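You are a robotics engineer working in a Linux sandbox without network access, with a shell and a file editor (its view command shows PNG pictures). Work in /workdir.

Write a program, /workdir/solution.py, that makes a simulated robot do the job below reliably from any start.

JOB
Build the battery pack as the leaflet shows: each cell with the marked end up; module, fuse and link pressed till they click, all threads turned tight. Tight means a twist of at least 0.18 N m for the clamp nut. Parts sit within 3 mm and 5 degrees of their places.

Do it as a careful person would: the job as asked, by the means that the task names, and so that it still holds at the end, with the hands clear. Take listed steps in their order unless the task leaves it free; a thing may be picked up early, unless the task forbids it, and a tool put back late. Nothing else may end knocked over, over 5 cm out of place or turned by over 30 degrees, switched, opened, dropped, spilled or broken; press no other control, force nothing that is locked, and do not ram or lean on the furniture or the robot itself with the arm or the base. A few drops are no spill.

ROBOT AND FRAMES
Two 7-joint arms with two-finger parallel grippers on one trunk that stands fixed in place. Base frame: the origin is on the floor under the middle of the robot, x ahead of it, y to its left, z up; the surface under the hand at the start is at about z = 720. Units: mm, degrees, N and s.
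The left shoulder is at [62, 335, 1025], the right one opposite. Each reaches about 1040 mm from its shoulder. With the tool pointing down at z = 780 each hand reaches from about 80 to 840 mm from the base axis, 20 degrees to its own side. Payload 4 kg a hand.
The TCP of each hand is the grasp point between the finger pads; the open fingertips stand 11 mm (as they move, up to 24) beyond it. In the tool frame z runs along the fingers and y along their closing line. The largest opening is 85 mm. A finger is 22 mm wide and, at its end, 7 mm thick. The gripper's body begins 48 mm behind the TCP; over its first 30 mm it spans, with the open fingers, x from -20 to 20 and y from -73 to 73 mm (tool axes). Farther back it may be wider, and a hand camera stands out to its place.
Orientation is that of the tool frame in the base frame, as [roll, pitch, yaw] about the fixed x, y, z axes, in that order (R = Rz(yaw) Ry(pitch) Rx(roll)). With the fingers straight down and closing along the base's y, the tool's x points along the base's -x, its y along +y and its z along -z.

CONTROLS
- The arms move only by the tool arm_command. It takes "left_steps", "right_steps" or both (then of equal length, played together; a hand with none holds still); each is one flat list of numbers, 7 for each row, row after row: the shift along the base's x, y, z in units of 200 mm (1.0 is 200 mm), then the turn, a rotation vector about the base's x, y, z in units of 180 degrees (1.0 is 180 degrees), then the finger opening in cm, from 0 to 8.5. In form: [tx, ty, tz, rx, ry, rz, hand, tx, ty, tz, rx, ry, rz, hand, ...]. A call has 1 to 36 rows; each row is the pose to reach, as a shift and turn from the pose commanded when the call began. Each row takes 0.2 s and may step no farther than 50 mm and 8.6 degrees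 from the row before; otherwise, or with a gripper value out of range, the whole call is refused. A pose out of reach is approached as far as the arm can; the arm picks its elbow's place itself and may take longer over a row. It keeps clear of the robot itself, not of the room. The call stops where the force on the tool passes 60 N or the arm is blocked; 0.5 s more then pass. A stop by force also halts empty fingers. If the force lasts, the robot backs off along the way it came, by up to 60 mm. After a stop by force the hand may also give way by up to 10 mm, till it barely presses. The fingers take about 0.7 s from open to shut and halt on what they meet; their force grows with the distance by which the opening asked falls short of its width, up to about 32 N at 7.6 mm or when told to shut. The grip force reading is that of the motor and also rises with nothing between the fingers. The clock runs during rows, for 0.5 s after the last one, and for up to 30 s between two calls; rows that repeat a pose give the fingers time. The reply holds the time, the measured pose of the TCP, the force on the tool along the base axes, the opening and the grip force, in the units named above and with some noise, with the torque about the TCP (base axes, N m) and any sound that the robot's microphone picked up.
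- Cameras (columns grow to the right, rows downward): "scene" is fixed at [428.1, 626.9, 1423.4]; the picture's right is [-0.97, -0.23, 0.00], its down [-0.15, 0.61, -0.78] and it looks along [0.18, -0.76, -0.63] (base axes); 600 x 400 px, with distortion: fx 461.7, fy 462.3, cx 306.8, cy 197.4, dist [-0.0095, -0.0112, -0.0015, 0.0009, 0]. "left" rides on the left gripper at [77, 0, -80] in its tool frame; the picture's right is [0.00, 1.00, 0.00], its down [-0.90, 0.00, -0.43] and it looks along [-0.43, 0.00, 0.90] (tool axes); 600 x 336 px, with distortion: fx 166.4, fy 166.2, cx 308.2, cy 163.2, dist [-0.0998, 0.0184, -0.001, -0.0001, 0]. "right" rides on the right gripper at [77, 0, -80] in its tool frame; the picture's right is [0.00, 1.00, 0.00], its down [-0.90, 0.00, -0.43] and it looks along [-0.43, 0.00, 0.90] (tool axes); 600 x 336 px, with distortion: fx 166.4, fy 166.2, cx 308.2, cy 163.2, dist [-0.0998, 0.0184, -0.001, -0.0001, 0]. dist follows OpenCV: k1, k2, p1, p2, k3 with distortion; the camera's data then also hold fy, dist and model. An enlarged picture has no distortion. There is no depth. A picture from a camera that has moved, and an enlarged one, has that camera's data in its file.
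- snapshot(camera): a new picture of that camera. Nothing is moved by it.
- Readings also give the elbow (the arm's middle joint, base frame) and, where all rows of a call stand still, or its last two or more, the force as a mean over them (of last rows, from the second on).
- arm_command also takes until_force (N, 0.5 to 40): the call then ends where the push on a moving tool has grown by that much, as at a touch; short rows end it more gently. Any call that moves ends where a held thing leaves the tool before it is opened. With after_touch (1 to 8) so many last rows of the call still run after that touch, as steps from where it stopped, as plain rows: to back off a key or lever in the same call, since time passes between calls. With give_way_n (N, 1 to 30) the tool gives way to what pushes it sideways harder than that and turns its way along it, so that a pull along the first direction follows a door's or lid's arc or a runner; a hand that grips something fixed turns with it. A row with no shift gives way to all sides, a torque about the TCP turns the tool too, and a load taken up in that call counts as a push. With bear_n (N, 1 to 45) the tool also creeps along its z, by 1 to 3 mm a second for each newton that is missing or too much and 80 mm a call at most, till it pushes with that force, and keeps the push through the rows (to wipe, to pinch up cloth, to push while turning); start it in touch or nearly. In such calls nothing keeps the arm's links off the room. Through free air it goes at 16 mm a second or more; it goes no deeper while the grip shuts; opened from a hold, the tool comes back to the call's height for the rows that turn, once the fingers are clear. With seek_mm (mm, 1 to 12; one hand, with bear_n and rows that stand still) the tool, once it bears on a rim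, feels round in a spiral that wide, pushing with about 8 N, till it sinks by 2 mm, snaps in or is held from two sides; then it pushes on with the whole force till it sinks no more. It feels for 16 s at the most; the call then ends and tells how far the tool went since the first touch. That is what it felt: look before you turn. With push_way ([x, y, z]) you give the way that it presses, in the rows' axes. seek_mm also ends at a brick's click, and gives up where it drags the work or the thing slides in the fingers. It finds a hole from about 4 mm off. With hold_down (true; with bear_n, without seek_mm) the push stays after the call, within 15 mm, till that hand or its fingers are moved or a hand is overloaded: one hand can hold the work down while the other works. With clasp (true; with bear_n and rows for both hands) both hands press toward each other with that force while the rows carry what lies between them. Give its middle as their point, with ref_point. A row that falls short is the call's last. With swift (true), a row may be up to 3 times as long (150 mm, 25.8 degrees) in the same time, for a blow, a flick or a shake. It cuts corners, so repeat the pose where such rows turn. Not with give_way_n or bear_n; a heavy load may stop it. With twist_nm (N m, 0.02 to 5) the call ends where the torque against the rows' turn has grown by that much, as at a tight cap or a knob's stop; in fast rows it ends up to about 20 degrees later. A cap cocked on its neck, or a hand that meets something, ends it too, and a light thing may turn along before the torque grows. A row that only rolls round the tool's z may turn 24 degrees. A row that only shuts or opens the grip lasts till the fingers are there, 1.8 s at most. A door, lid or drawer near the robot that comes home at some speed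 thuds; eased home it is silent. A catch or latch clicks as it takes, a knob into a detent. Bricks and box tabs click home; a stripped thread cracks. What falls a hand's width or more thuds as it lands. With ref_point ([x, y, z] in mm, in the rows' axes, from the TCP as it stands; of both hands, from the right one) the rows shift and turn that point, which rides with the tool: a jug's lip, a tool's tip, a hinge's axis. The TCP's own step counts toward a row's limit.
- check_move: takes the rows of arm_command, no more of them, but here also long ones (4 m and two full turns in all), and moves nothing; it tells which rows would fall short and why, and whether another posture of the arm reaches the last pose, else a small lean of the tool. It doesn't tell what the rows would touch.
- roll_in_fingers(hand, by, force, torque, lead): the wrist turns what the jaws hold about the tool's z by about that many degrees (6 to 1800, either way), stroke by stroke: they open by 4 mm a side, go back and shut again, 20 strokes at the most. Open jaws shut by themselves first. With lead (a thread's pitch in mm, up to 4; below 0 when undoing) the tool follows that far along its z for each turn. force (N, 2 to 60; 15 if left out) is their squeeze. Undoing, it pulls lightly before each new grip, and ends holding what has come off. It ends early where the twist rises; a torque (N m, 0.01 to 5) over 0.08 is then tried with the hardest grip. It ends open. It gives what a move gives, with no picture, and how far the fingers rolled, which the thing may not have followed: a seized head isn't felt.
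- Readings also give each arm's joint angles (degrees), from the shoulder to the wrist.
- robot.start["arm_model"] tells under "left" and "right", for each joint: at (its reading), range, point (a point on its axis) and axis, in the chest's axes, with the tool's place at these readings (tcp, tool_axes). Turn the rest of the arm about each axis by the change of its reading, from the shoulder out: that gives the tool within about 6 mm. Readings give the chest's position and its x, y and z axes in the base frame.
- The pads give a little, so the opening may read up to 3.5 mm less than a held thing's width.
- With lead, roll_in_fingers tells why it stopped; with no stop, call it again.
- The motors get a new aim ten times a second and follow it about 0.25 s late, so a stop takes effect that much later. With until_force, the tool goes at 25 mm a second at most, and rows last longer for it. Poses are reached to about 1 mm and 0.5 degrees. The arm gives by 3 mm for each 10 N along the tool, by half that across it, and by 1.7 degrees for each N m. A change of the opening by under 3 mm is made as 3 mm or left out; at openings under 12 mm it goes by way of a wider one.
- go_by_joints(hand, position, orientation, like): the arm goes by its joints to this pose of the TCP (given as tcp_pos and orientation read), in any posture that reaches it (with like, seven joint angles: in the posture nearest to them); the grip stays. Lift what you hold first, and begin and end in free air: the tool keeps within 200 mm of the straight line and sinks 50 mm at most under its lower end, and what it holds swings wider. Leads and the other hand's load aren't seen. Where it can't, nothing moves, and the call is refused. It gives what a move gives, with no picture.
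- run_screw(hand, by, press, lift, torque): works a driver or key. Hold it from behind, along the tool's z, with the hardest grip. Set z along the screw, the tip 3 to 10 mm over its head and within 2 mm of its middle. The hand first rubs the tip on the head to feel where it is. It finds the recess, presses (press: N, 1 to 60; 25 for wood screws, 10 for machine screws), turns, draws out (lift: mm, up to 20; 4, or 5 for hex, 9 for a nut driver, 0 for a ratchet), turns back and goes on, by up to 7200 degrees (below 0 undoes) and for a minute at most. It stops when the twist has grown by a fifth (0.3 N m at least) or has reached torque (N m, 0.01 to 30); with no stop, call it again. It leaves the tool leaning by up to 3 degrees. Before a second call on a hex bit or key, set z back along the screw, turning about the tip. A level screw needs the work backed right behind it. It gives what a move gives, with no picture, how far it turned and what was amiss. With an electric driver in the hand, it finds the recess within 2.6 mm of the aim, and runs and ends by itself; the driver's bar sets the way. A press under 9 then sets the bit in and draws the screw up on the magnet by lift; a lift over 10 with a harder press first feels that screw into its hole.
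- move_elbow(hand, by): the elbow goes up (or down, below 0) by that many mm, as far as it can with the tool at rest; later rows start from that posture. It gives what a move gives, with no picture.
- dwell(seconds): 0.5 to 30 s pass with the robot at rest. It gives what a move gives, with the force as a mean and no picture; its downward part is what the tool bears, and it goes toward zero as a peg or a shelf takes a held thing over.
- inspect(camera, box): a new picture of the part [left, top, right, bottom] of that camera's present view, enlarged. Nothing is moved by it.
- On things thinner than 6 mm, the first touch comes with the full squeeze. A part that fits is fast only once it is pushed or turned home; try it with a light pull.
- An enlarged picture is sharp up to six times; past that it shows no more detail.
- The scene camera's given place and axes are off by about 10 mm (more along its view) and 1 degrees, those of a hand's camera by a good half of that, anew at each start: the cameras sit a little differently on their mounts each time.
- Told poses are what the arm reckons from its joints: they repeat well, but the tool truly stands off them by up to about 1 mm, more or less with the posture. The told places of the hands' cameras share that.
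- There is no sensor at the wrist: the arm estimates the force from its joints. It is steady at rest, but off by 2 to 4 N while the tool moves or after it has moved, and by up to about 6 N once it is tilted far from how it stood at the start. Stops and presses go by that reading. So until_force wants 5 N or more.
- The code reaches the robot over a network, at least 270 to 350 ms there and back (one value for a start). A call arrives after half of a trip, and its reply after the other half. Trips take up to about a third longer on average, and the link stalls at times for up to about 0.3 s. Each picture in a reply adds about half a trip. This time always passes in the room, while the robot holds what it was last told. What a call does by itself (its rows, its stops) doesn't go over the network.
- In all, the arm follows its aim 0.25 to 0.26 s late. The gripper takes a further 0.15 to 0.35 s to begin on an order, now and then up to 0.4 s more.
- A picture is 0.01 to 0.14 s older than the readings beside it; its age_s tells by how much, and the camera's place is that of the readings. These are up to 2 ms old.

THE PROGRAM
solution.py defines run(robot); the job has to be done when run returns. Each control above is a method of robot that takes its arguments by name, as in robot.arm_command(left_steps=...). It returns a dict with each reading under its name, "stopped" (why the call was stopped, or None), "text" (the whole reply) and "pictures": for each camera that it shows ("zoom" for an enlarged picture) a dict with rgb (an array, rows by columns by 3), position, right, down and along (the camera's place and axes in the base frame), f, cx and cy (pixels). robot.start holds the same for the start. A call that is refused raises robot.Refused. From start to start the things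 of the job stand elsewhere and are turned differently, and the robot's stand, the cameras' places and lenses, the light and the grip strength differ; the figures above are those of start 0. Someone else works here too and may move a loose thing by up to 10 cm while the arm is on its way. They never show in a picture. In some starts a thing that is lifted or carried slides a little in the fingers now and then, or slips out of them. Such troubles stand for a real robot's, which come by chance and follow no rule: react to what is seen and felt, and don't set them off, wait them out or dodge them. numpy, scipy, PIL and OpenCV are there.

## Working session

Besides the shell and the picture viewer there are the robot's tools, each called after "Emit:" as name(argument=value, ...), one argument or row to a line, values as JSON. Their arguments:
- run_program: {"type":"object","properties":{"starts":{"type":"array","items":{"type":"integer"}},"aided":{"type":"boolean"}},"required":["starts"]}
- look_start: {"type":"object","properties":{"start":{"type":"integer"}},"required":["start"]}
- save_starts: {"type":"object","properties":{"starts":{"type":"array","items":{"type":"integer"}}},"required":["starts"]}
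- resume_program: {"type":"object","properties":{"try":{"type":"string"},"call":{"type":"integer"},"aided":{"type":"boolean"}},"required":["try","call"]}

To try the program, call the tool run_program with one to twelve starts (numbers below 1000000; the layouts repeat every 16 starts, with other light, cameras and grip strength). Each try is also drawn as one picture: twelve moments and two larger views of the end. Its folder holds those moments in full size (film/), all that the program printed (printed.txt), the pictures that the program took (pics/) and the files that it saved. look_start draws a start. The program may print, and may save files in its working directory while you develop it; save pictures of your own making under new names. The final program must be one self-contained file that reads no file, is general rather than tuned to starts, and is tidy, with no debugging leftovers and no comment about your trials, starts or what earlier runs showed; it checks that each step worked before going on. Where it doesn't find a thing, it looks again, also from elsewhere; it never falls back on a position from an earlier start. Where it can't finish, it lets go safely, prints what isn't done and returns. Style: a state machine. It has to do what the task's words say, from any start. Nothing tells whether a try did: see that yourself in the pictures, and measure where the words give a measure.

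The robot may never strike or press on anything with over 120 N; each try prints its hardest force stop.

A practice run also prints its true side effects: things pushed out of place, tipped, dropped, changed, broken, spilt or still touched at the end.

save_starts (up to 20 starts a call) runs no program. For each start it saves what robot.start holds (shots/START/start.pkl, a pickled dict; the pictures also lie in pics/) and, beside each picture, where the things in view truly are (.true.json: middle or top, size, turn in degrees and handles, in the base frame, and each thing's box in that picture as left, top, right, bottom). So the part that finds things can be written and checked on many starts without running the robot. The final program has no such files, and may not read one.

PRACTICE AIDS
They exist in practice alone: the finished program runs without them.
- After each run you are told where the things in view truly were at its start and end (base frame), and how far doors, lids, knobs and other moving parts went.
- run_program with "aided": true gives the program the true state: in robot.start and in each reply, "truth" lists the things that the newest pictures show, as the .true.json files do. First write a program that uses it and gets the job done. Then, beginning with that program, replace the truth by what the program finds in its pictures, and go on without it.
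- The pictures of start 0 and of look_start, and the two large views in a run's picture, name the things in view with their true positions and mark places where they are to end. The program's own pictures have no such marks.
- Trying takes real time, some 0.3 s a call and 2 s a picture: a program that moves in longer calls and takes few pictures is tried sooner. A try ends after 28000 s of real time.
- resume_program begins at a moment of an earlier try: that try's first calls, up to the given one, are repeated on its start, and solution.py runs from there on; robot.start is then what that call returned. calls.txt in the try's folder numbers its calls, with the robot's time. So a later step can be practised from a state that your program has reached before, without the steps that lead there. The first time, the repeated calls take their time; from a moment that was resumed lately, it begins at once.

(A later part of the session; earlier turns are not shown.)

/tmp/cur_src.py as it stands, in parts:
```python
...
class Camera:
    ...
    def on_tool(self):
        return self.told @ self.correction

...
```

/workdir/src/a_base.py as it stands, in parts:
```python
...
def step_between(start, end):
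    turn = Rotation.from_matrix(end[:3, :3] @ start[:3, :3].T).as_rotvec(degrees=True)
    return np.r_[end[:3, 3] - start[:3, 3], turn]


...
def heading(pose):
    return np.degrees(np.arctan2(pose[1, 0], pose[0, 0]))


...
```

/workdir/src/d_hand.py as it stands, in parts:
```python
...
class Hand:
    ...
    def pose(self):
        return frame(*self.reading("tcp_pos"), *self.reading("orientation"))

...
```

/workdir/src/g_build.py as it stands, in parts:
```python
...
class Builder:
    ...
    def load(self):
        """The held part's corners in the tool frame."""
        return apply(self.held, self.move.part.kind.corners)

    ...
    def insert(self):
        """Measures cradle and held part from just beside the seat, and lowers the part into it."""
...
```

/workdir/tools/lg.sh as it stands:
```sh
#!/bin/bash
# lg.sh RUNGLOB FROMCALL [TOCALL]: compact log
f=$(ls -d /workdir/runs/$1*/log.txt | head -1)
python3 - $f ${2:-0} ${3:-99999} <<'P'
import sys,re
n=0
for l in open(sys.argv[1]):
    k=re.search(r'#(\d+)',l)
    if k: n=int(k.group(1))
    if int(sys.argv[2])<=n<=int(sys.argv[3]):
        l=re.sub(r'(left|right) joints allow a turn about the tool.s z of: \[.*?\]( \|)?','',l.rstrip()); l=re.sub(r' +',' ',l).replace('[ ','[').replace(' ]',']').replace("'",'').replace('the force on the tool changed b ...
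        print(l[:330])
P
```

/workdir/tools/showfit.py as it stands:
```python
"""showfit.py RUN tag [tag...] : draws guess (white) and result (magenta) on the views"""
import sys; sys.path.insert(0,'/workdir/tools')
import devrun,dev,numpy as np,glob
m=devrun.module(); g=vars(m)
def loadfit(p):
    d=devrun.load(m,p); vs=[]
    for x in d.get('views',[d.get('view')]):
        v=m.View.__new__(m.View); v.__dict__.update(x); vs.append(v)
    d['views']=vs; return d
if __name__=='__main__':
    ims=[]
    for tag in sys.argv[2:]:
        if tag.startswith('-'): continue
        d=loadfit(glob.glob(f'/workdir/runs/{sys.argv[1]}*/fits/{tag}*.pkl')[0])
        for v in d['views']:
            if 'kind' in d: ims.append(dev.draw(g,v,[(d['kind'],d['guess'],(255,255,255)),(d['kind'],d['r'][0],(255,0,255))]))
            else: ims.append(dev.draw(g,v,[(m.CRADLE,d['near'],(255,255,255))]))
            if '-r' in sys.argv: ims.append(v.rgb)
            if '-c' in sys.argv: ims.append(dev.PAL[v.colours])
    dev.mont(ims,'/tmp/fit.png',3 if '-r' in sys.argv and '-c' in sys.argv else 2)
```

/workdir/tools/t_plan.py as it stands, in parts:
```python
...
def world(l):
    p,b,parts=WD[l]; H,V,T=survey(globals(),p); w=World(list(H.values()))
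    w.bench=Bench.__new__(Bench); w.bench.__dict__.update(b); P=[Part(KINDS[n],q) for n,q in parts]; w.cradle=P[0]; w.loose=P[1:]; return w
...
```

Emit:
run_program(
  starts=[3,2],
  aided=true,
)

```text
start 3: the program ran to its end; ended at 967 s after 363 calls; force stops 0; side effects: bp nut1 is still touched; picture: runs/018_start3/film.png
truly, at the start (base frame, mm): pack cradle middle [667.0, -118.0, 765.0], turned -94.0 degrees; pack cell middle [515.0, 192.0, 752.0], turned 98.0 degrees; pack cell middle [720.0, 234.0, 752.0], turned 165.0 degrees; pack cell middle [615.0, 173.0, 758.0], turned -90.0 degrees; pack cell middle [665.0, 173.0, 758.0], turned -90.0 degrees; pack cell middle [560.0, 204.0, 752.0], turned -67.0 degrees; pack cell middle [665.0, 127.0, 758.0], turned -90.0 degrees; pack cell middle [599.0, 39.0, 752.0], turned 169.0 degrees; pack cell middle [729.0, 66.0, 752.0], turned -22.0 degrees; cell clamp middle [585.0, -100.0, 726.0], turned -90.0 degrees; contact strip middle [514.0, -54.0, 738.0], turned 77.0 degrees; clamp nut middle [538.0, -366.0, 727.0], turned 120.0 degrees; clamp nut middle [732.0, -376.0, 727.0], turned 13.0 degrees; guard module middle [517.0, -296.0, 729.0], turned -166.0 degrees; pack fuse middle [580.0, -298.0, 724.0], turned 38.0 degrees; arming link middle [716.0, -488.0, 726.0], turned 43.0 degrees
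truly, at the end (base frame, mm): pack cradle middle [710.0, -124.0, 765.0], turned -121.0 degrees; pack cell middle [708.0, -165.0, 764.0], turned 85.0 degrees; pack cell middle [684.0, -206.0, 765.0], turned -30.0 degrees; pack cell middle [696.0, -185.0, 765.0], turned -179.0 degrees; pack cell middle [733.0, -124.0, 764.0], turned -134.0 degrees; pack cell middle [746.0, -104.0, 764.0], turned -8.0 degrees; pack cell middle [758.0, -83.0, 764.0], turned -75.0 degrees; pack cell middle [771.0, -63.0, 764.0], turned 150.0 degrees; pack cell middle [721.0, -145.0, 764.0], turned -79.0 degrees; cell clamp middle [724.0, -136.0, 818.0], turned -120.0 degrees; contact strip middle [722.0, -138.0, 829.0], turned -120.0 degrees; clamp nut middle [671.0, -226.0, 808.0], turned -48.0 degrees; clamp nut middle [615.0, -50.0, 839.0], turned -80.0 degrees; guard module middle [517.0, -296.0, 729.0], turned -166.0 degrees; pack fuse middle [580.0, -298.0, 724.0], turned 38.0 degrees; arming link middle [716.0, -488.0, 726.0], turned 43.0 degrees
Setback in insert: the cradle is not where it was

start 2: the program ran to its end; ended at 344 s after 182 calls; force stops 0; side effects: none; picture: runs/018_start2/film.png
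truly, at the start (base frame, mm): pack cradle middle [740.0, 0.0, 765.0], turned -90.0 degrees; pack cell middle [635.0, 364.0, 752.0], turned 20.0 degrees; pack cell middle [775.0, 344.0, 752.0], turned 59.0 degrees; pack cell middle [561.0, 203.0, 752.0], turned 141.0 degrees; pack cell middle [715.0, 273.0, 758.0], turned -90.0 degrees; pack cell middle [603.0, 262.0, 752.0], turned -129.0 degrees; pack cell middle [715.0, 227.0, 758.0], turned -90.0 degrees; pack cell middle [568.0, 160.0, 752.0], turned 141.0 degrees; pack cell middle [773.0, 165.0, 752.0], turned -95.0 degrees; cell clamp middle [650.0, -5.0, 726.0], turned -95.0 degrees; contact strip middle [547.0, 7.0, 738.0], turned -86.0 degrees; clamp nut middle [626.0, -210.0, 727.0], turned -107.0 degrees; clamp nut middle [533.0, -215.0, 727.0], turned 153.0 degrees; guard module middle [628.0, -338.0, 729.0], turned -96.0 degrees; pack fuse middle [702.0, -377.0, 724.0], turned -12.0 degrees; arming link middle [765.0, -219.0, 726.0], turned 128.0 degrees
truly, at the end (base frame, mm): pack cradle middle [737.0, 6.0, 765.0], turned -89.0 degrees; pack cell middle [757.0, -6.0, 764.0], turned 80.0 degrees; pack cell middle [775.0, 344.0, 752.0], turned 59.0 degrees; pack cell middle [758.0, -54.0, 764.0], turned 67.0 degrees; pack cell middle [756.0, 66.0, 764.0], turned 136.0 degrees; pack cell middle [757.0, 42.0, 764.0], turned -84.0 degrees; pack cell middle [715.0, 227.0, 758.0], turned -90.0 degrees; pack cell middle [756.0, 90.0, 764.0], turned 126.0 degrees; pack cell middle [773.0, 165.0, 752.0], turned -95.0 degrees; cell clamp middle [650.0, -5.0, 726.0], turned -95.0 degrees; contact strip middle [547.0, 7.0, 738.0], turned -86.0 degrees; clamp nut middle [626.0, -210.0, 727.0], turned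 -107.0 degrees; clamp nut middle [533.0, -215.0, 727.0], turned 153.0 degrees; guard module middle [628.0, -338.0, 729.0], turned -96.0 degrees; pack fuse middle [702.0, -377.0, 724.0], turned -12.0 degrees; arming link middle [765.0, -219.0, 726.0], turned 128.0 degrees
Setback in fetch: the cell is not where it was
```

```bash
cd /workdir; tools/lg.sh 018_start3 150 | sed 's/ j\[[^]]*\]//' | grep -v "^ #[0-9]* t[0-9]* [lr] p[^|]*F\[[^]]*\]$"
```

```text
 #153 t271 r {uf8} p[682.5 -177.8 823.9] w18.5 F[0 1 0]
 #154 t273 r {uf7} p[682.1 -178.1 820.3] w18.5 F[0 0 0] STOP7: TOUCH
 #155 t276 r {bear_n: 9} p[682.6 -177.8 812.] w18.5 F[0 0 0]
RELEASE #155 t276
CHOOSE #157 t279
FETCH #157 t279 cell>cell 2 (minus up) [664.84 126.78 758.54] r-15/-135:0.3 r-15/-93:0.4
 fit 160_p5 fetch cell step [1.54 -0.36 -0. 0. 0. 0.] [0.39 0.45] err [1.38 -0.58 0.54] tilt 180.0/180
 #162 t288 r {uf8} p[664. 124.5 793.4] w26.9 F[2 0 2]
INSERT #164 t292
 label (13, array([1.23, 0.99, -0.11, 0.15]))
 fit 168_o5 check_hold cell step [-0.2 0.18 0.34 0.01 -0.03 0.] [0.85] err [0.43 -0.19 0.08] tilt 179.9/179
 #172 t304 r {uf8} p[692. -60.6 825.3] w18.5 F[0 1 0]
 #173 t308 r {uf7} p[692.3 -61. 800.1] w18.5 F[-2 0 4]
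RELEASE #173 t308
CHOOSE #175 t312
FETCH #175 t312 cell>cell 4 (minus up) [664.88 173.03 758.34] l+30/-75:0.0 l+30/-93:1.6
 fit 181_p6 fetch cell step [1.49 -1.52 -0. -0. -0. -0.] [0.74 0.58] err [1.37 -1.49 0.34] tilt 180.0/180
 #183 t332 l {uf8} p[664.8 176.8 793.1] w28.0 F[0 0 2]
INSERT #185 t336
 label (8, array([-0.01, -0.12, -0.08, -0.21]))
 fit 189_o6 check_hold cell step [-0.12 -0.36 -0.59 0. 0.03 -0.] [0.52] err [0.78 -0.79 -0.18] tilt 179.7/180
 #193 t347 l {uf8} p[690.7 -101. 825.7] w17.8 F[0 0 1]
 #194 t351 l {uf7} p[689.5 -101.8 799.4] w17.8 F[-2 -3 2]
RELEASE #194 t351
CHOOSE #196 t355
FETCH #196 t355 cell>cell 6 (minus up) [515.08 189.91 752.41] l+0/-60:0.0 r+0/-93:0.2
 fit 199_p7 fetch cell step [1.48 0.94 -0. -0. 0. 0.] [0.51 0.81] err [1.56 -1.15 0.41] tilt 0.0/0
 #201 t364 l {uf8} p[516.2 190.1 784.7] w28.0 F[-1 0 1]
HAND_OVER #203 t368
 fit 206_o7 check_hold cell step [-0.85 0.18 -0.24 0. 0.01 -0.] [0.44] err [1.75 -0.26 -0.13] tilt 89.8/90
 fit 211_o8 hand_over cell step [1.29 0.26 0.46 0.07 -0.03 -0.] [0.82] err [0.15 1.12 -0.82] tilt 89.8/90
 #213 t392 r {uf8} p[500.4 -31.5 930.6] w38.8 F[-3 0 -1]
INSERT #219 t410
 label (8, array([-0.36, -0.23, -0.23, 0.13]))
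 fit 224_o9 check_hold cell step [0.31 0.48 0.02 -0. -0. -0.] [0.62] err [0.82 -0.29 -0.57] tilt 179.6/180
 #228 t428 r {uf8} p[686.1 -154.8 822.4] w18.5 F[0 0 0]
 #229 t432 r {uf7} p[686.5 -155. 796.3] w18.5 F[2 -2 2]
RELEASE #229 t432
CHOOSE #231 t436
FETCH #231 t436 cell>cell 8 (minus up) [720.69 233.65 752.52] l-15/149:0.0 r+0/-93:0.1
 fit 236_p8 fetch cell step [-0.18 -0.55 0. -0.01 0. 0.] [0.47 0.83] err [0.51 -0.9 0.52] tilt 0.0/0
 #238 t452 l {uf8} p[718.2 234.4 787.2] w28.0 F[-1 1 2]
HAND_OVER #240 t456
 fit 243_o10 check_hold cell step [-1.98 -0.16 -0.48 0. 0.02 0.] [0.49] err [0.5 -0.89 1.9] tilt 90.2/90
 fit 248_o11 hand_over cell step [-0.36 -1.68 0.05 -0.06 -0.01 -0.] [0.77] err [-0.53 0.02 0.33] tilt 90.1/90
 #250 t480 r {uf8} p[500. -32.5 930.6] w38.8 F[-2 1 0]
INSERT #256 t495
 label (8, array([-0. , -0.59, -0.27, -0.03]))
 fit 261_o12 check_hold cell step [0.35 0.05 0.46 0. -0.02 -0.] [0.64] err [0.85 -0.56 0.12] tilt 179.7/180
 #265 t513 r {uf8} p[684.3 -202.8 822.] w18.5 F[0 -1 2]
 #266 t518 r {uf7} p[683.6 -202.3 797.7] w18.5 F[0 0 4]
RELEASE #266 t518
CHOOSE #268 t522
EXAMINE #268 t522
 fit 274_p9 examine clamp step [-0.21 0.75 -0.08 0. 0. 0.19] [0.86 0.88] err [0.47 0.12 0.37] tilt 0.0/0
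CHOOSE #274 t534
FETCH #274 t534 clamp>clamp [585.47 -99.88 732.72] r+0/90:0.0 r+0/86:0.5
 fit 277_p10 fetch clamp step [-0.31 -1.24 -0. -0. -0. -0.14] [0.91 0.92] err [0.16 -1.12 0.37] tilt 0.0/0
 #279 t546 r {uf8} p[585.3 -101.3 745.9] w35.3 F[1 0 2]
INSERT #281 t550
 label (6, array([-0.56, -0.06, -0.22, 0.04]))
 fit 285_o13 check_hold clamp step [0.49 0.02 0.75 0. -0. -0.04] [0.84] err [-0.02 -1.94 -0.24] tilt 0.2/0
 #289 t560 r {uf8} p[688.1 -118.8 829.2] w26.9 F[-1 0 2]
 #290 t563 r {uf7} p[688.8 -118.9 813.5] w26.9 F[0 1 4]
RELEASE #290 t563
CHOOSE #292 t566
EXAMINE #292 t566
 fit 299_p11 examine contact strip step [0.14 0.98 -1.52 0.07 0.52 0.31] [0.69 0.63] err [0.41 -0.22 -2.46] tilt 0.8/0
CHOOSE #299 t584
FETCH #299 t584 contact strip>contact strip [514.37 -54.21 732.79] r-15/-12:0.1 r-15/176:0.7
 fit 302_p12 fetch contact strip step [-0.27 -0.26 -0. 0. -0. 0.01] [0.64 0.61] err [0.14 -0.47 -2.46] tilt 0.8/0
 #304 t596 r {uf8} p[517.9 -55.4 760.6] w23.4 F[0 -1 0]
INSERT #306 t599
 label (8, array([0.63, 0.05, -0.11, 0.08]))
 fit 310_o14 check_hold contact strip step [0.35 0.41 -0.29 0.01 -0.01 -0.02] [0.83] err [0.98 -0.63 -1.2] tilt 0.2/1
 #314 t613 r {uf8} p[685.1 -118.8 841.5] w16.1 F[0 1 2]
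 #315 t616 r {uf7} p[685.5 -117.9 828.5] w16.1 F[-1 0 4]
RELEASE #315 t616
CHOOSE #317 t620
EXAMINE #317 t620
 fit 323_p13 examine nut step [-1.12 -0.68 -0. 0. -0. 0.] [0.95 0.86] err [0.53 0.07 0.16] tilt 0.0/0
CHOOSE #323 t635
EXAMINE #323 t635
 fit 329_p14 examine nut step [-0.97 1.37 0. 0. -0. -0.] [0.93 0.9] err [-0.01 -0.12 0.04] tilt 0.0/0
CHOOSE #329 t648
FETCH #329 t648 nut>right nut [537.99 -366.12 729.54] r+0/-29:0.1 r+0/-123:0.6
 fit 332_p15 fetch nut step [0.32 0.38 0. -0. 0. -0.] [0.89 0.93] err [0.31 0.26 0.04] tilt 0.0/0
 #334 t661 r {uf8} p[538.6 -366.2 747.7] w33.6 F[0 0 2]
INSERT #336 t665
 label (8, array([0.28, 0.33, -0.42, -0.07]))
 fit 340_o15 check_hold nut step [-0.24 0.52 0.06 -0. 0. -0.] [0.84] err [1.09 -0.99 -1.28] tilt 0.2/0
 #344 t676 r {uf8} p[682.1 -226.4 840.3] w25.5 F[1 0 1]
 #345 t679 r {uf7} p[681.7 -225.4 835.5] w25.5 F[-1 2 2] STOP8: TOUCH
 #346 t682 r {bear_n: 9} p[681.8 -225.4 835.5] w25.5 F[-3 1 9]
 #347 t691 r {bear_n: 9, seek_mm: 4} p[676.3 -234.3 835.2] w25.5 F[7 -1 8] the right tool went since the first touch: [-5.6, -9.0, -0.3]
TIGHTEN #347 t691
 #348 t756 r roll_in_fingers{by: 1080, force: 20, torque: 0.3, lead: 1.0} p[675.3 -233.6 832.1] w38.5 F[0 0 0] fingers rolled: 950.0 | strokes: 6
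 #349 t828 r roll_in_fingers{by: 1080, force: 20, torque: 0.3, lead: 1.0} p[674.4 -233.5 829.7] w38.8 F[2 0 0] fingers rolled: 900.0 | strokes: 6
 #350 t888 r roll_in_fingers{by: 1080, force: 20, torque: 0.3, lead: 1.0} p[673.9 -232.7 827.] w38.5 F[1 -1 0] fingers rolled: 720.0 | strokes: 5
 #351 t941 r roll_in_fingers{by: 1080, force: 20, torque: 0.3, lead: 1.0} p[674.8 -227.5 828.3] w38.8 F[2 -1 1] fingers rolled: 374.0 | strokes: 5 | stopped: the twist at the wrist rose to the torque asked for
RELEASE #351 t941
CHOOSE #353 t945
FETCH #353 t945 nut>left nut [732.53 -375.93 729.66] r+0/-29:0.4 r+0/-123:2.1
 fit 356_p16 fetch nut step [0.04 0.5 0. -0. 0. -0.] [0.9 0.92] err [0.57 0.58 0.16] tilt 0.0/0
 #358 t958 r {uf8} p[732.1 -375.7 747.1] w33.9 F[1 0 1]
INSERT #360 t962
 label None
PRINT Setback in insert: the cradle is not where it was
RECOVER #363 t966
END t966 [left nut, guard module, fuse, link]
```

View /workdir/runs/018_start3/film.png

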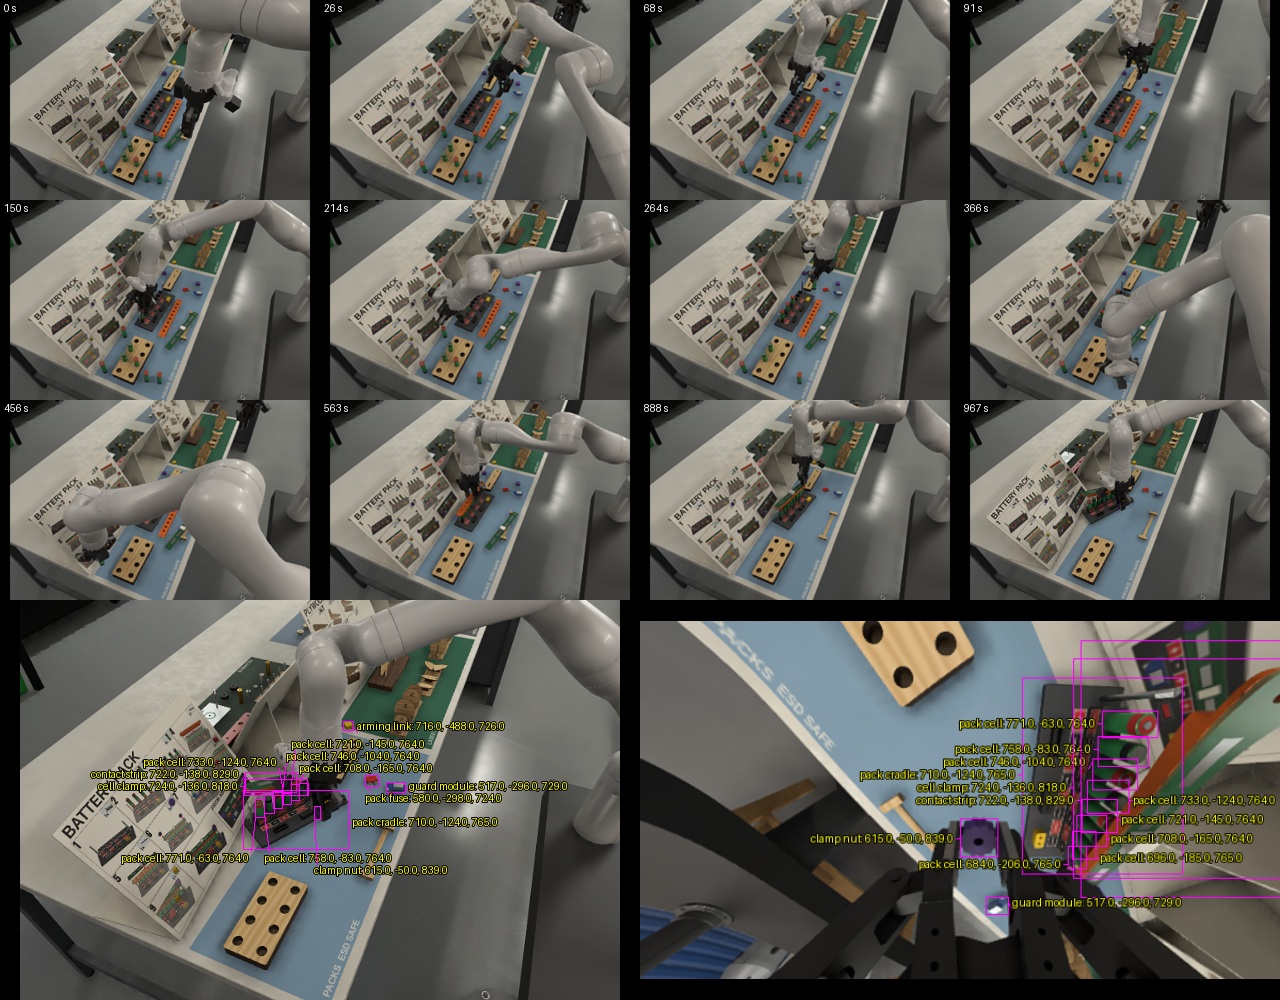

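```bash
cd /workdir
tools/lg.sh 018_start2 76 | grep "FETCH\|seek\|bear\|fetch\|PRINT"; python3 tools/showfit.py 018_start2 182_p -r -c
```

```text
FETCH #76 t94 cell>cell 1 (plus up) [568.81 160.14 752.33] r+45/89:0.2 r+45/75:0.7
 fit 79_p1 fetch cell step [0.13 -1.55 -0.01 0. -0. 0.] [0.69 0.63] err [0.93 -1.41 0.32] tilt 0.0/0
 #93 t151 r {bear_n: 9} p[760.5 74.9 820.3] w18.5 F[-4 -1 9] j[7 -60 52 -88]
 #94 t154 r {bear_n: 9, seek_mm: 4} p[757.7 74.5 797.7] w18.5 F[1 2 2] j[4 -63 46 -81] the right tool went since the first touch: [-2.9, -0.6, -22.6] | STOP2: it sank and bears again, or is held from two sides
FETCH #96 t158 cell>cell 3 (plus up) [603.73 262.29 752.19] l-15/105:0.0 l-15/149:0.3
 fit 102_p2 fetch cell step [-0.14 0.75 0. -0. 0.01 0.] [0.45 0.81] err [0.6 1.05 0.19] tilt 0.0/0
 #116 t198 l {bear_n: 9} p[761.8 37.4 822.5] w17.8 F[-1 1 8] j[6 -9 59 12]
 #117 t205 l {bear_n: 9, seek_mm: 4} p[756.5 40.2 798.2] w17.8 F[-1 0 1] j[6 -10 54 13] the left tool went since the first touch: [-5.3, 3.1, -24.1] | STOP2: it sank and bears again, or is held from two sides
FETCH #119 t209 cell>cell 5 (plus up) [635.1 364.58 752.4] l-30/120:0.0 l-30/-179:0.1
 fit 122_p3 fetch cell step [0.62 0.04 -0. 0. 0. -0.] [0.45 0.75] err [0.72 0.62 0.4] tilt 0.0/0
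 #136 t238 l {bear_n: 9} p[757.2 -9.1 822.7] w17.8 F[-3 1 9] j[30 -14 36 -26]
 #137 t245 l {bear_n: 9, seek_mm: 4} p[752.8 -5.9 798.9] w17.8 F[0 0 1] j[27 -15 32 -25] the left tool went since the first touch: [-4.3, 2.8, -23.8] | STOP2: it sank and bears again, or is held from two sides
FETCH #139 t250 cell>cell 7 (plus up) [562.64 202.98 752.28] l-30/-120:0.0 l-30/165:0.2
 fit 142_p4 fetch cell step [0. 0.95 -0. -0. 0. 0.] [0.45 0.69] err [1.64 0.93 0.28] tilt 0.0/0
 #156 t280 l {bear_n: 9} p[759.5 -53.6 823.] w17.8 F[-2 0 8] j[20 -13 35 -12]
 #157 t287 l {bear_n: 9, seek_mm: 4} p[754.7 -52.1 798.8] w17.8 F[0 -2 2] j[19 -13 32 -11] the left tool went since the first touch: [-4.9, 1.5, -24.1] | STOP2: it sank and bears again, or is held from two sides
FETCH #159 t291 cell>cell 2 (minus up) [715.96 273.99 758.42] l+30/44:0.0 l+30/-89:1.9
 fit 162_p5 fetch cell step [1.89 1.1 -0. -0. -0. 0.] [0.71 0.44] err [2.85 2.1 0.42] tilt 180.0/180
 #176 t326 l {bear_n: 9} p[758.5 71.8 823.9] w18.5 F[-2 1 8] j[18 -48 78 -87]
 #177 t332 l {bear_n: 9, seek_mm: 4} p[754.5 70.1 799.6] w18.5 F[-1 0 4] j[16 -50 72 -81] the left tool went since the first touch: [-4.0, -1.7, -23.9] | STOP2: it sank and bears again, or is held from two sides
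FETCH #179 t336 cell>cell 4 (minus up) [716.14 227.81 758.23] l-45/119:0.0 l-45/90:1.3
 fit 182_p6 fetch cell step [-0.12 -0.34 0. 0. -0. 0.] [0.07 0.89] err [1.02 0.47 0.23] tilt 180.0/180
PRINT Setback in fetch: the cell is not where it was
```

View /tmp/fit.png

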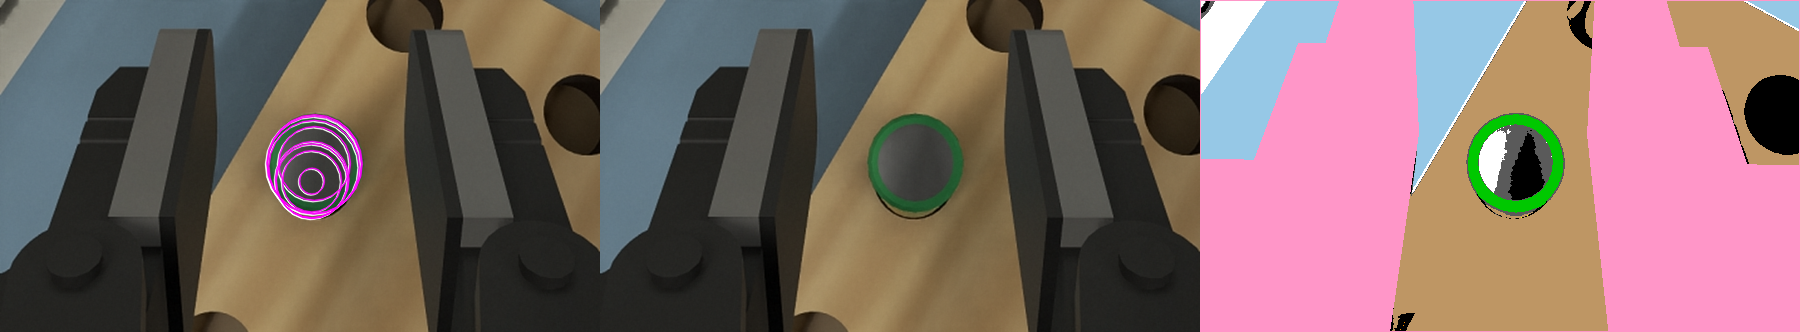

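```bash
cd /workdir; tools/lg.sh 018_start2 0 76 | grep label;  tools/lg.sh 018_start2 83 178 | grep -v "FETCH\|CHOOSE\|RELEASE" | awk '/INSERT/{p=1} p{print} /seek_mm/{p=0}' | cut -c1-150; python3 - <<'E'
import sys; sys.path.insert(0,'/workdir/tools')
from showfit import *
for r in('018_start2','018_start3','017_start6'):
  b,nm=devrun.load(m,f'/workdir/runs/{r}/ck/76.pkl')
  print(b.world.cradle.pose[:3,3],m.heading(b.world.cradle.pose))
  for h in b.hands: print(h.name,round(h.label_height,2),m.step_between(np.eye(4),h.camera.correction),h.camera.on_tool[:3,3])
E
```

```text
 label (16, array([2.38, -0.67, -1.41, -0.41]))
 label (16, array([4.65, -0.62, -2.18, -0.32]))
 label (8, array([4.37, -2.23, -0.57, -0.3]))
 label (8, array([6.1 , -1.65, 0.51, -0.15]))
 label (15, array([6.06, 1.19, 0.13, -0.46]))
 label (16, array([4.48, -3.25, -1.19, -0.67]))
 label (16, array([1.58, -5.82, -0.7 , -0.54]))
 label (8, array([-1.1 , -6.36, -1.99, -0.63]))
 label (8, array([-3.1 , -4.56, -4.07, -0.8]))
 label (8, array([-4.43, -0.73, -3.54, -0.61]))
INSERT #83 t134
 #85 t138 r p[679.2 -43.9 898.1] w18.5 F[0 2 1] j[4 -62 52 -72]
 label (14, array([0.5 , -0.12, 0.4 , -0.36]))
 fit 87_o1 check_hold cell step [-1.08 0.31 0.43 0. -0.01 -0.] [0.35] err [1.27 -1.48 -0.64] tilt 0.2/0
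 #89 t142 r p[760.1 76. 897.6] w18.5 F[0 2 0] j[8 -56 57 -96]
 #90 t144 r p[760.5 76. 851.4] w18.5 F[0 2 1] j[9 -59 54 -91]
 #91 t146 r {uf8} p[760.8 74.9 821.8] w18.5 F[0 1 0] j[8 -60 52 -89]
 #92 t148 r {uf7} p[760.2 74.8 820.1] w18.5 F[-1 0 1] j[7 -60 52 -89] STOP7: TOUCH
 #93 t151 r {bear_n: 9} p[760.5 74.9 820.3] w18.5 F[-4 -1 9] j[7 -60 52 -88]
 #94 t154 r {bear_n: 9, seek_mm: 4} p[757.7 74.5 797.7] w18.5 F[1 2 2] j[4 -63 46 -81] the right tool went since the first touch: [-2.9, -0.6, -22.6] 
INSERT #106 t181
 #108 t185 l p[680.7 35.8 898.1] w17.8 F[0 1 1] j[7 -9 55 10]
 label (8, array([-0.6 , 1.07, 0.12, 0.49]))
 fit 110_o2 check_hold cell step [-0.79 1.21 -0.04 -0. 0. -0.] [0.67] err [1.25 0.81 0.22] tilt 0.3/1
 #112 t189 l p[760.9 38.3 898.1] w17.8 F[0 0 -1] j[7 -9 70 11]
 #113 t190 l p[761. 37.3 854.] w17.8 F[-1 0 0] j[7 -9 63 11]
 #114 t193 l {uf8} p[761.1 37.6 824.8] w17.8 F[0 0 0] j[7 -9 60 12]
 #115 t195 l {uf7} p[761.3 37.6 822.5] w17.8 F[0 1 1] j[7 -9 60 12] STOP7: TOUCH
 #116 t198 l {bear_n: 9} p[761.8 37.4 822.5] w17.8 F[-1 1 8] j[6 -9 59 12]
 #117 t205 l {bear_n: 9, seek_mm: 4} p[756.5 40.2 798.2] w17.8 F[-1 0 1] j[6 -10 54 13] the left tool went since the first touch: [-5.3, 3.1, -24.1] |
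INSERT #126 t221
 #128 t226 l p[675.1 -11.5 899.] w17.8 F[0 -2 1] j[34 -12 36 -28]
 label (8, array([-0.28, 1.27, 0.14, 0.21]))
 fit 130_o3 check_hold cell step [-1.27 1.23 -0.21 -0.01 -0.01 -0.] [0.58] err [1.22 0.05 0.07] tilt 0.2/1
 #132 t230 l p[756.6 -8. 899.8] w17.8 F[0 -2 0] j[31 -13 45 -25]
 #133 t231 l p[756.7 -8.5 855.5] w17.8 F[-2 0 2] j[30 -14 40 -26]
 #134 t233 l {uf8} p[756.6 -8.2 826.1] w17.8 F[-1 -2 0] j[30 -14 37 -26]
 #135 t236 l {uf7} p[757.1 -9.3 822.8] w17.8 F[-2 0 2] j[30 -14 37 -26] STOP8: TOUCH
 #136 t238 l {bear_n: 9} p[757.2 -9.1 822.7] w17.8 F[-3 1 9] j[30 -14 36 -26]
 #137 t245 l {bear_n: 9, seek_mm: 4} p[752.8 -5.9 798.9] w17.8 F[0 0 1] j[27 -15 32 -25] the left tool went since the first touch: [-4.3, 2.8, -23.8] 
INSERT #146 t262
 #148 t267 l p[676.6 -55.9 899.5] w17.8 F[-1 -3 0] j[23 -12 34 -13]
 label (8, array([-1.1 , 3.25, -0.14, 0.31]))
 fit 150_o4 check_hold cell step [-2.89 0.58 -0.85 0.01 0.04 0.] [0.59] err [1.05 0.97 -0.36] tilt 0.3/0
 #152 t270 l p[758.8 -53.7 900.3] w17.8 F[1 -1 2] j[22 -13 45 -12]
 #153 t272 l p[759. -53.9 855.4] w17.8 F[0 -1 0] j[21 -13 39 -12]
 #154 t274 l {uf8} p[758.9 -53.6 826.9] w17.8 F[0 -1 2] j[20 -13 36 -12]
 #155 t277 l {uf7} p[759.4 -53.9 823.] w17.8 F[0 -1 3] j[20 -13 35 -12] STOP9: TOUCH
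 #156 t280 l {bear_n: 9} p[759.5 -53.6 823.] w17.8 F[-2 0 8] j[20 -13 35 -12]
 #157 t287 l {bear_n: 9, seek_mm: 4} p[754.7 -52.1 798.8] w17.8 F[0 -2 2] j[19 -13 32 -11] the left tool went since the first touch: [-4.9, 1.5, -24.1
INSERT #166 t305
 #168 t314 l p[678.9 71.2 899.8] w18.5 F[0 -1 1] j[20 -48 72 -80]
 label (8, array([-0.57, 1.99, -0.17, -0.32]))
 fit 170_o5 check_hold cell step [1.11 1.12 -0.59 -0. 0.04 0.] [0.49] err [1.67 -0.72 0.68] tilt 179.8/179
 #172 t318 l p[757.9 72. 899.5] w18.5 F[0 0 1] j[20 -48 86 -93]
 #173 t319 l p[757.6 71.9 855.2] w18.5 F[0 0 1] j[19 -48 81 -89]
 #174 t321 l {uf8} p[757.9 72.1 825.9] w18.5 F[1 0 0] j[18 -48 78 -87]
 #175 t323 l {uf7} p[758.1 72. 823.9] w18.5 F[0 0 2] j[18 -48 78 -87] STOP7: TOUCH
 #176 t326 l {bear_n: 9} p[758.5 71.8 823.9] w18.5 F[-2 1 8] j[18 -48 78 -87]
 #177 t332 l {bear_n: 9, seek_mm: 4} p[754.5 70.1 799.6] w18.5 F[-1 0 4] j[16 -50 72 -81] the left tool went since the first touch: [-4.0, -1.7, -23.9
[739.42  -0.46 730.96] 0.05061117262360502
left 733.13 [-0.32  0.53 -1.91 -0.43  0.55 -0.64] [ 75.94   0.58 -82.85]
right 730.96 [ 4.04 -4.59 -2.11 -0.13 -0.39 -0.35] [ 81.62   4.04 -79.17]
[ 665.94 -118.26  731.34] -3.4188156996843175
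left 733.44 [-3.71 -2.61  1.6  -0.53 -0.35  0.06] [ 77.42  -3.79 -78.36]
right 731.34 [-6.27 -1.62  0.92  0.03 -0.05 -0.84] [ 77.41  -6.44 -77.9 ]
[728.97  85.21 731.76] 0.9771264388540171
left 733.23 [ 2.7   0.46 -4.8  -0.23  0.04  0.02] [ 78.11   2.03 -85.16]
right 731.76 [ 2.61 -4.81 -5.73 -0.26  0.1   0.26] [ 84.11   2.31 -82.2 ]
```

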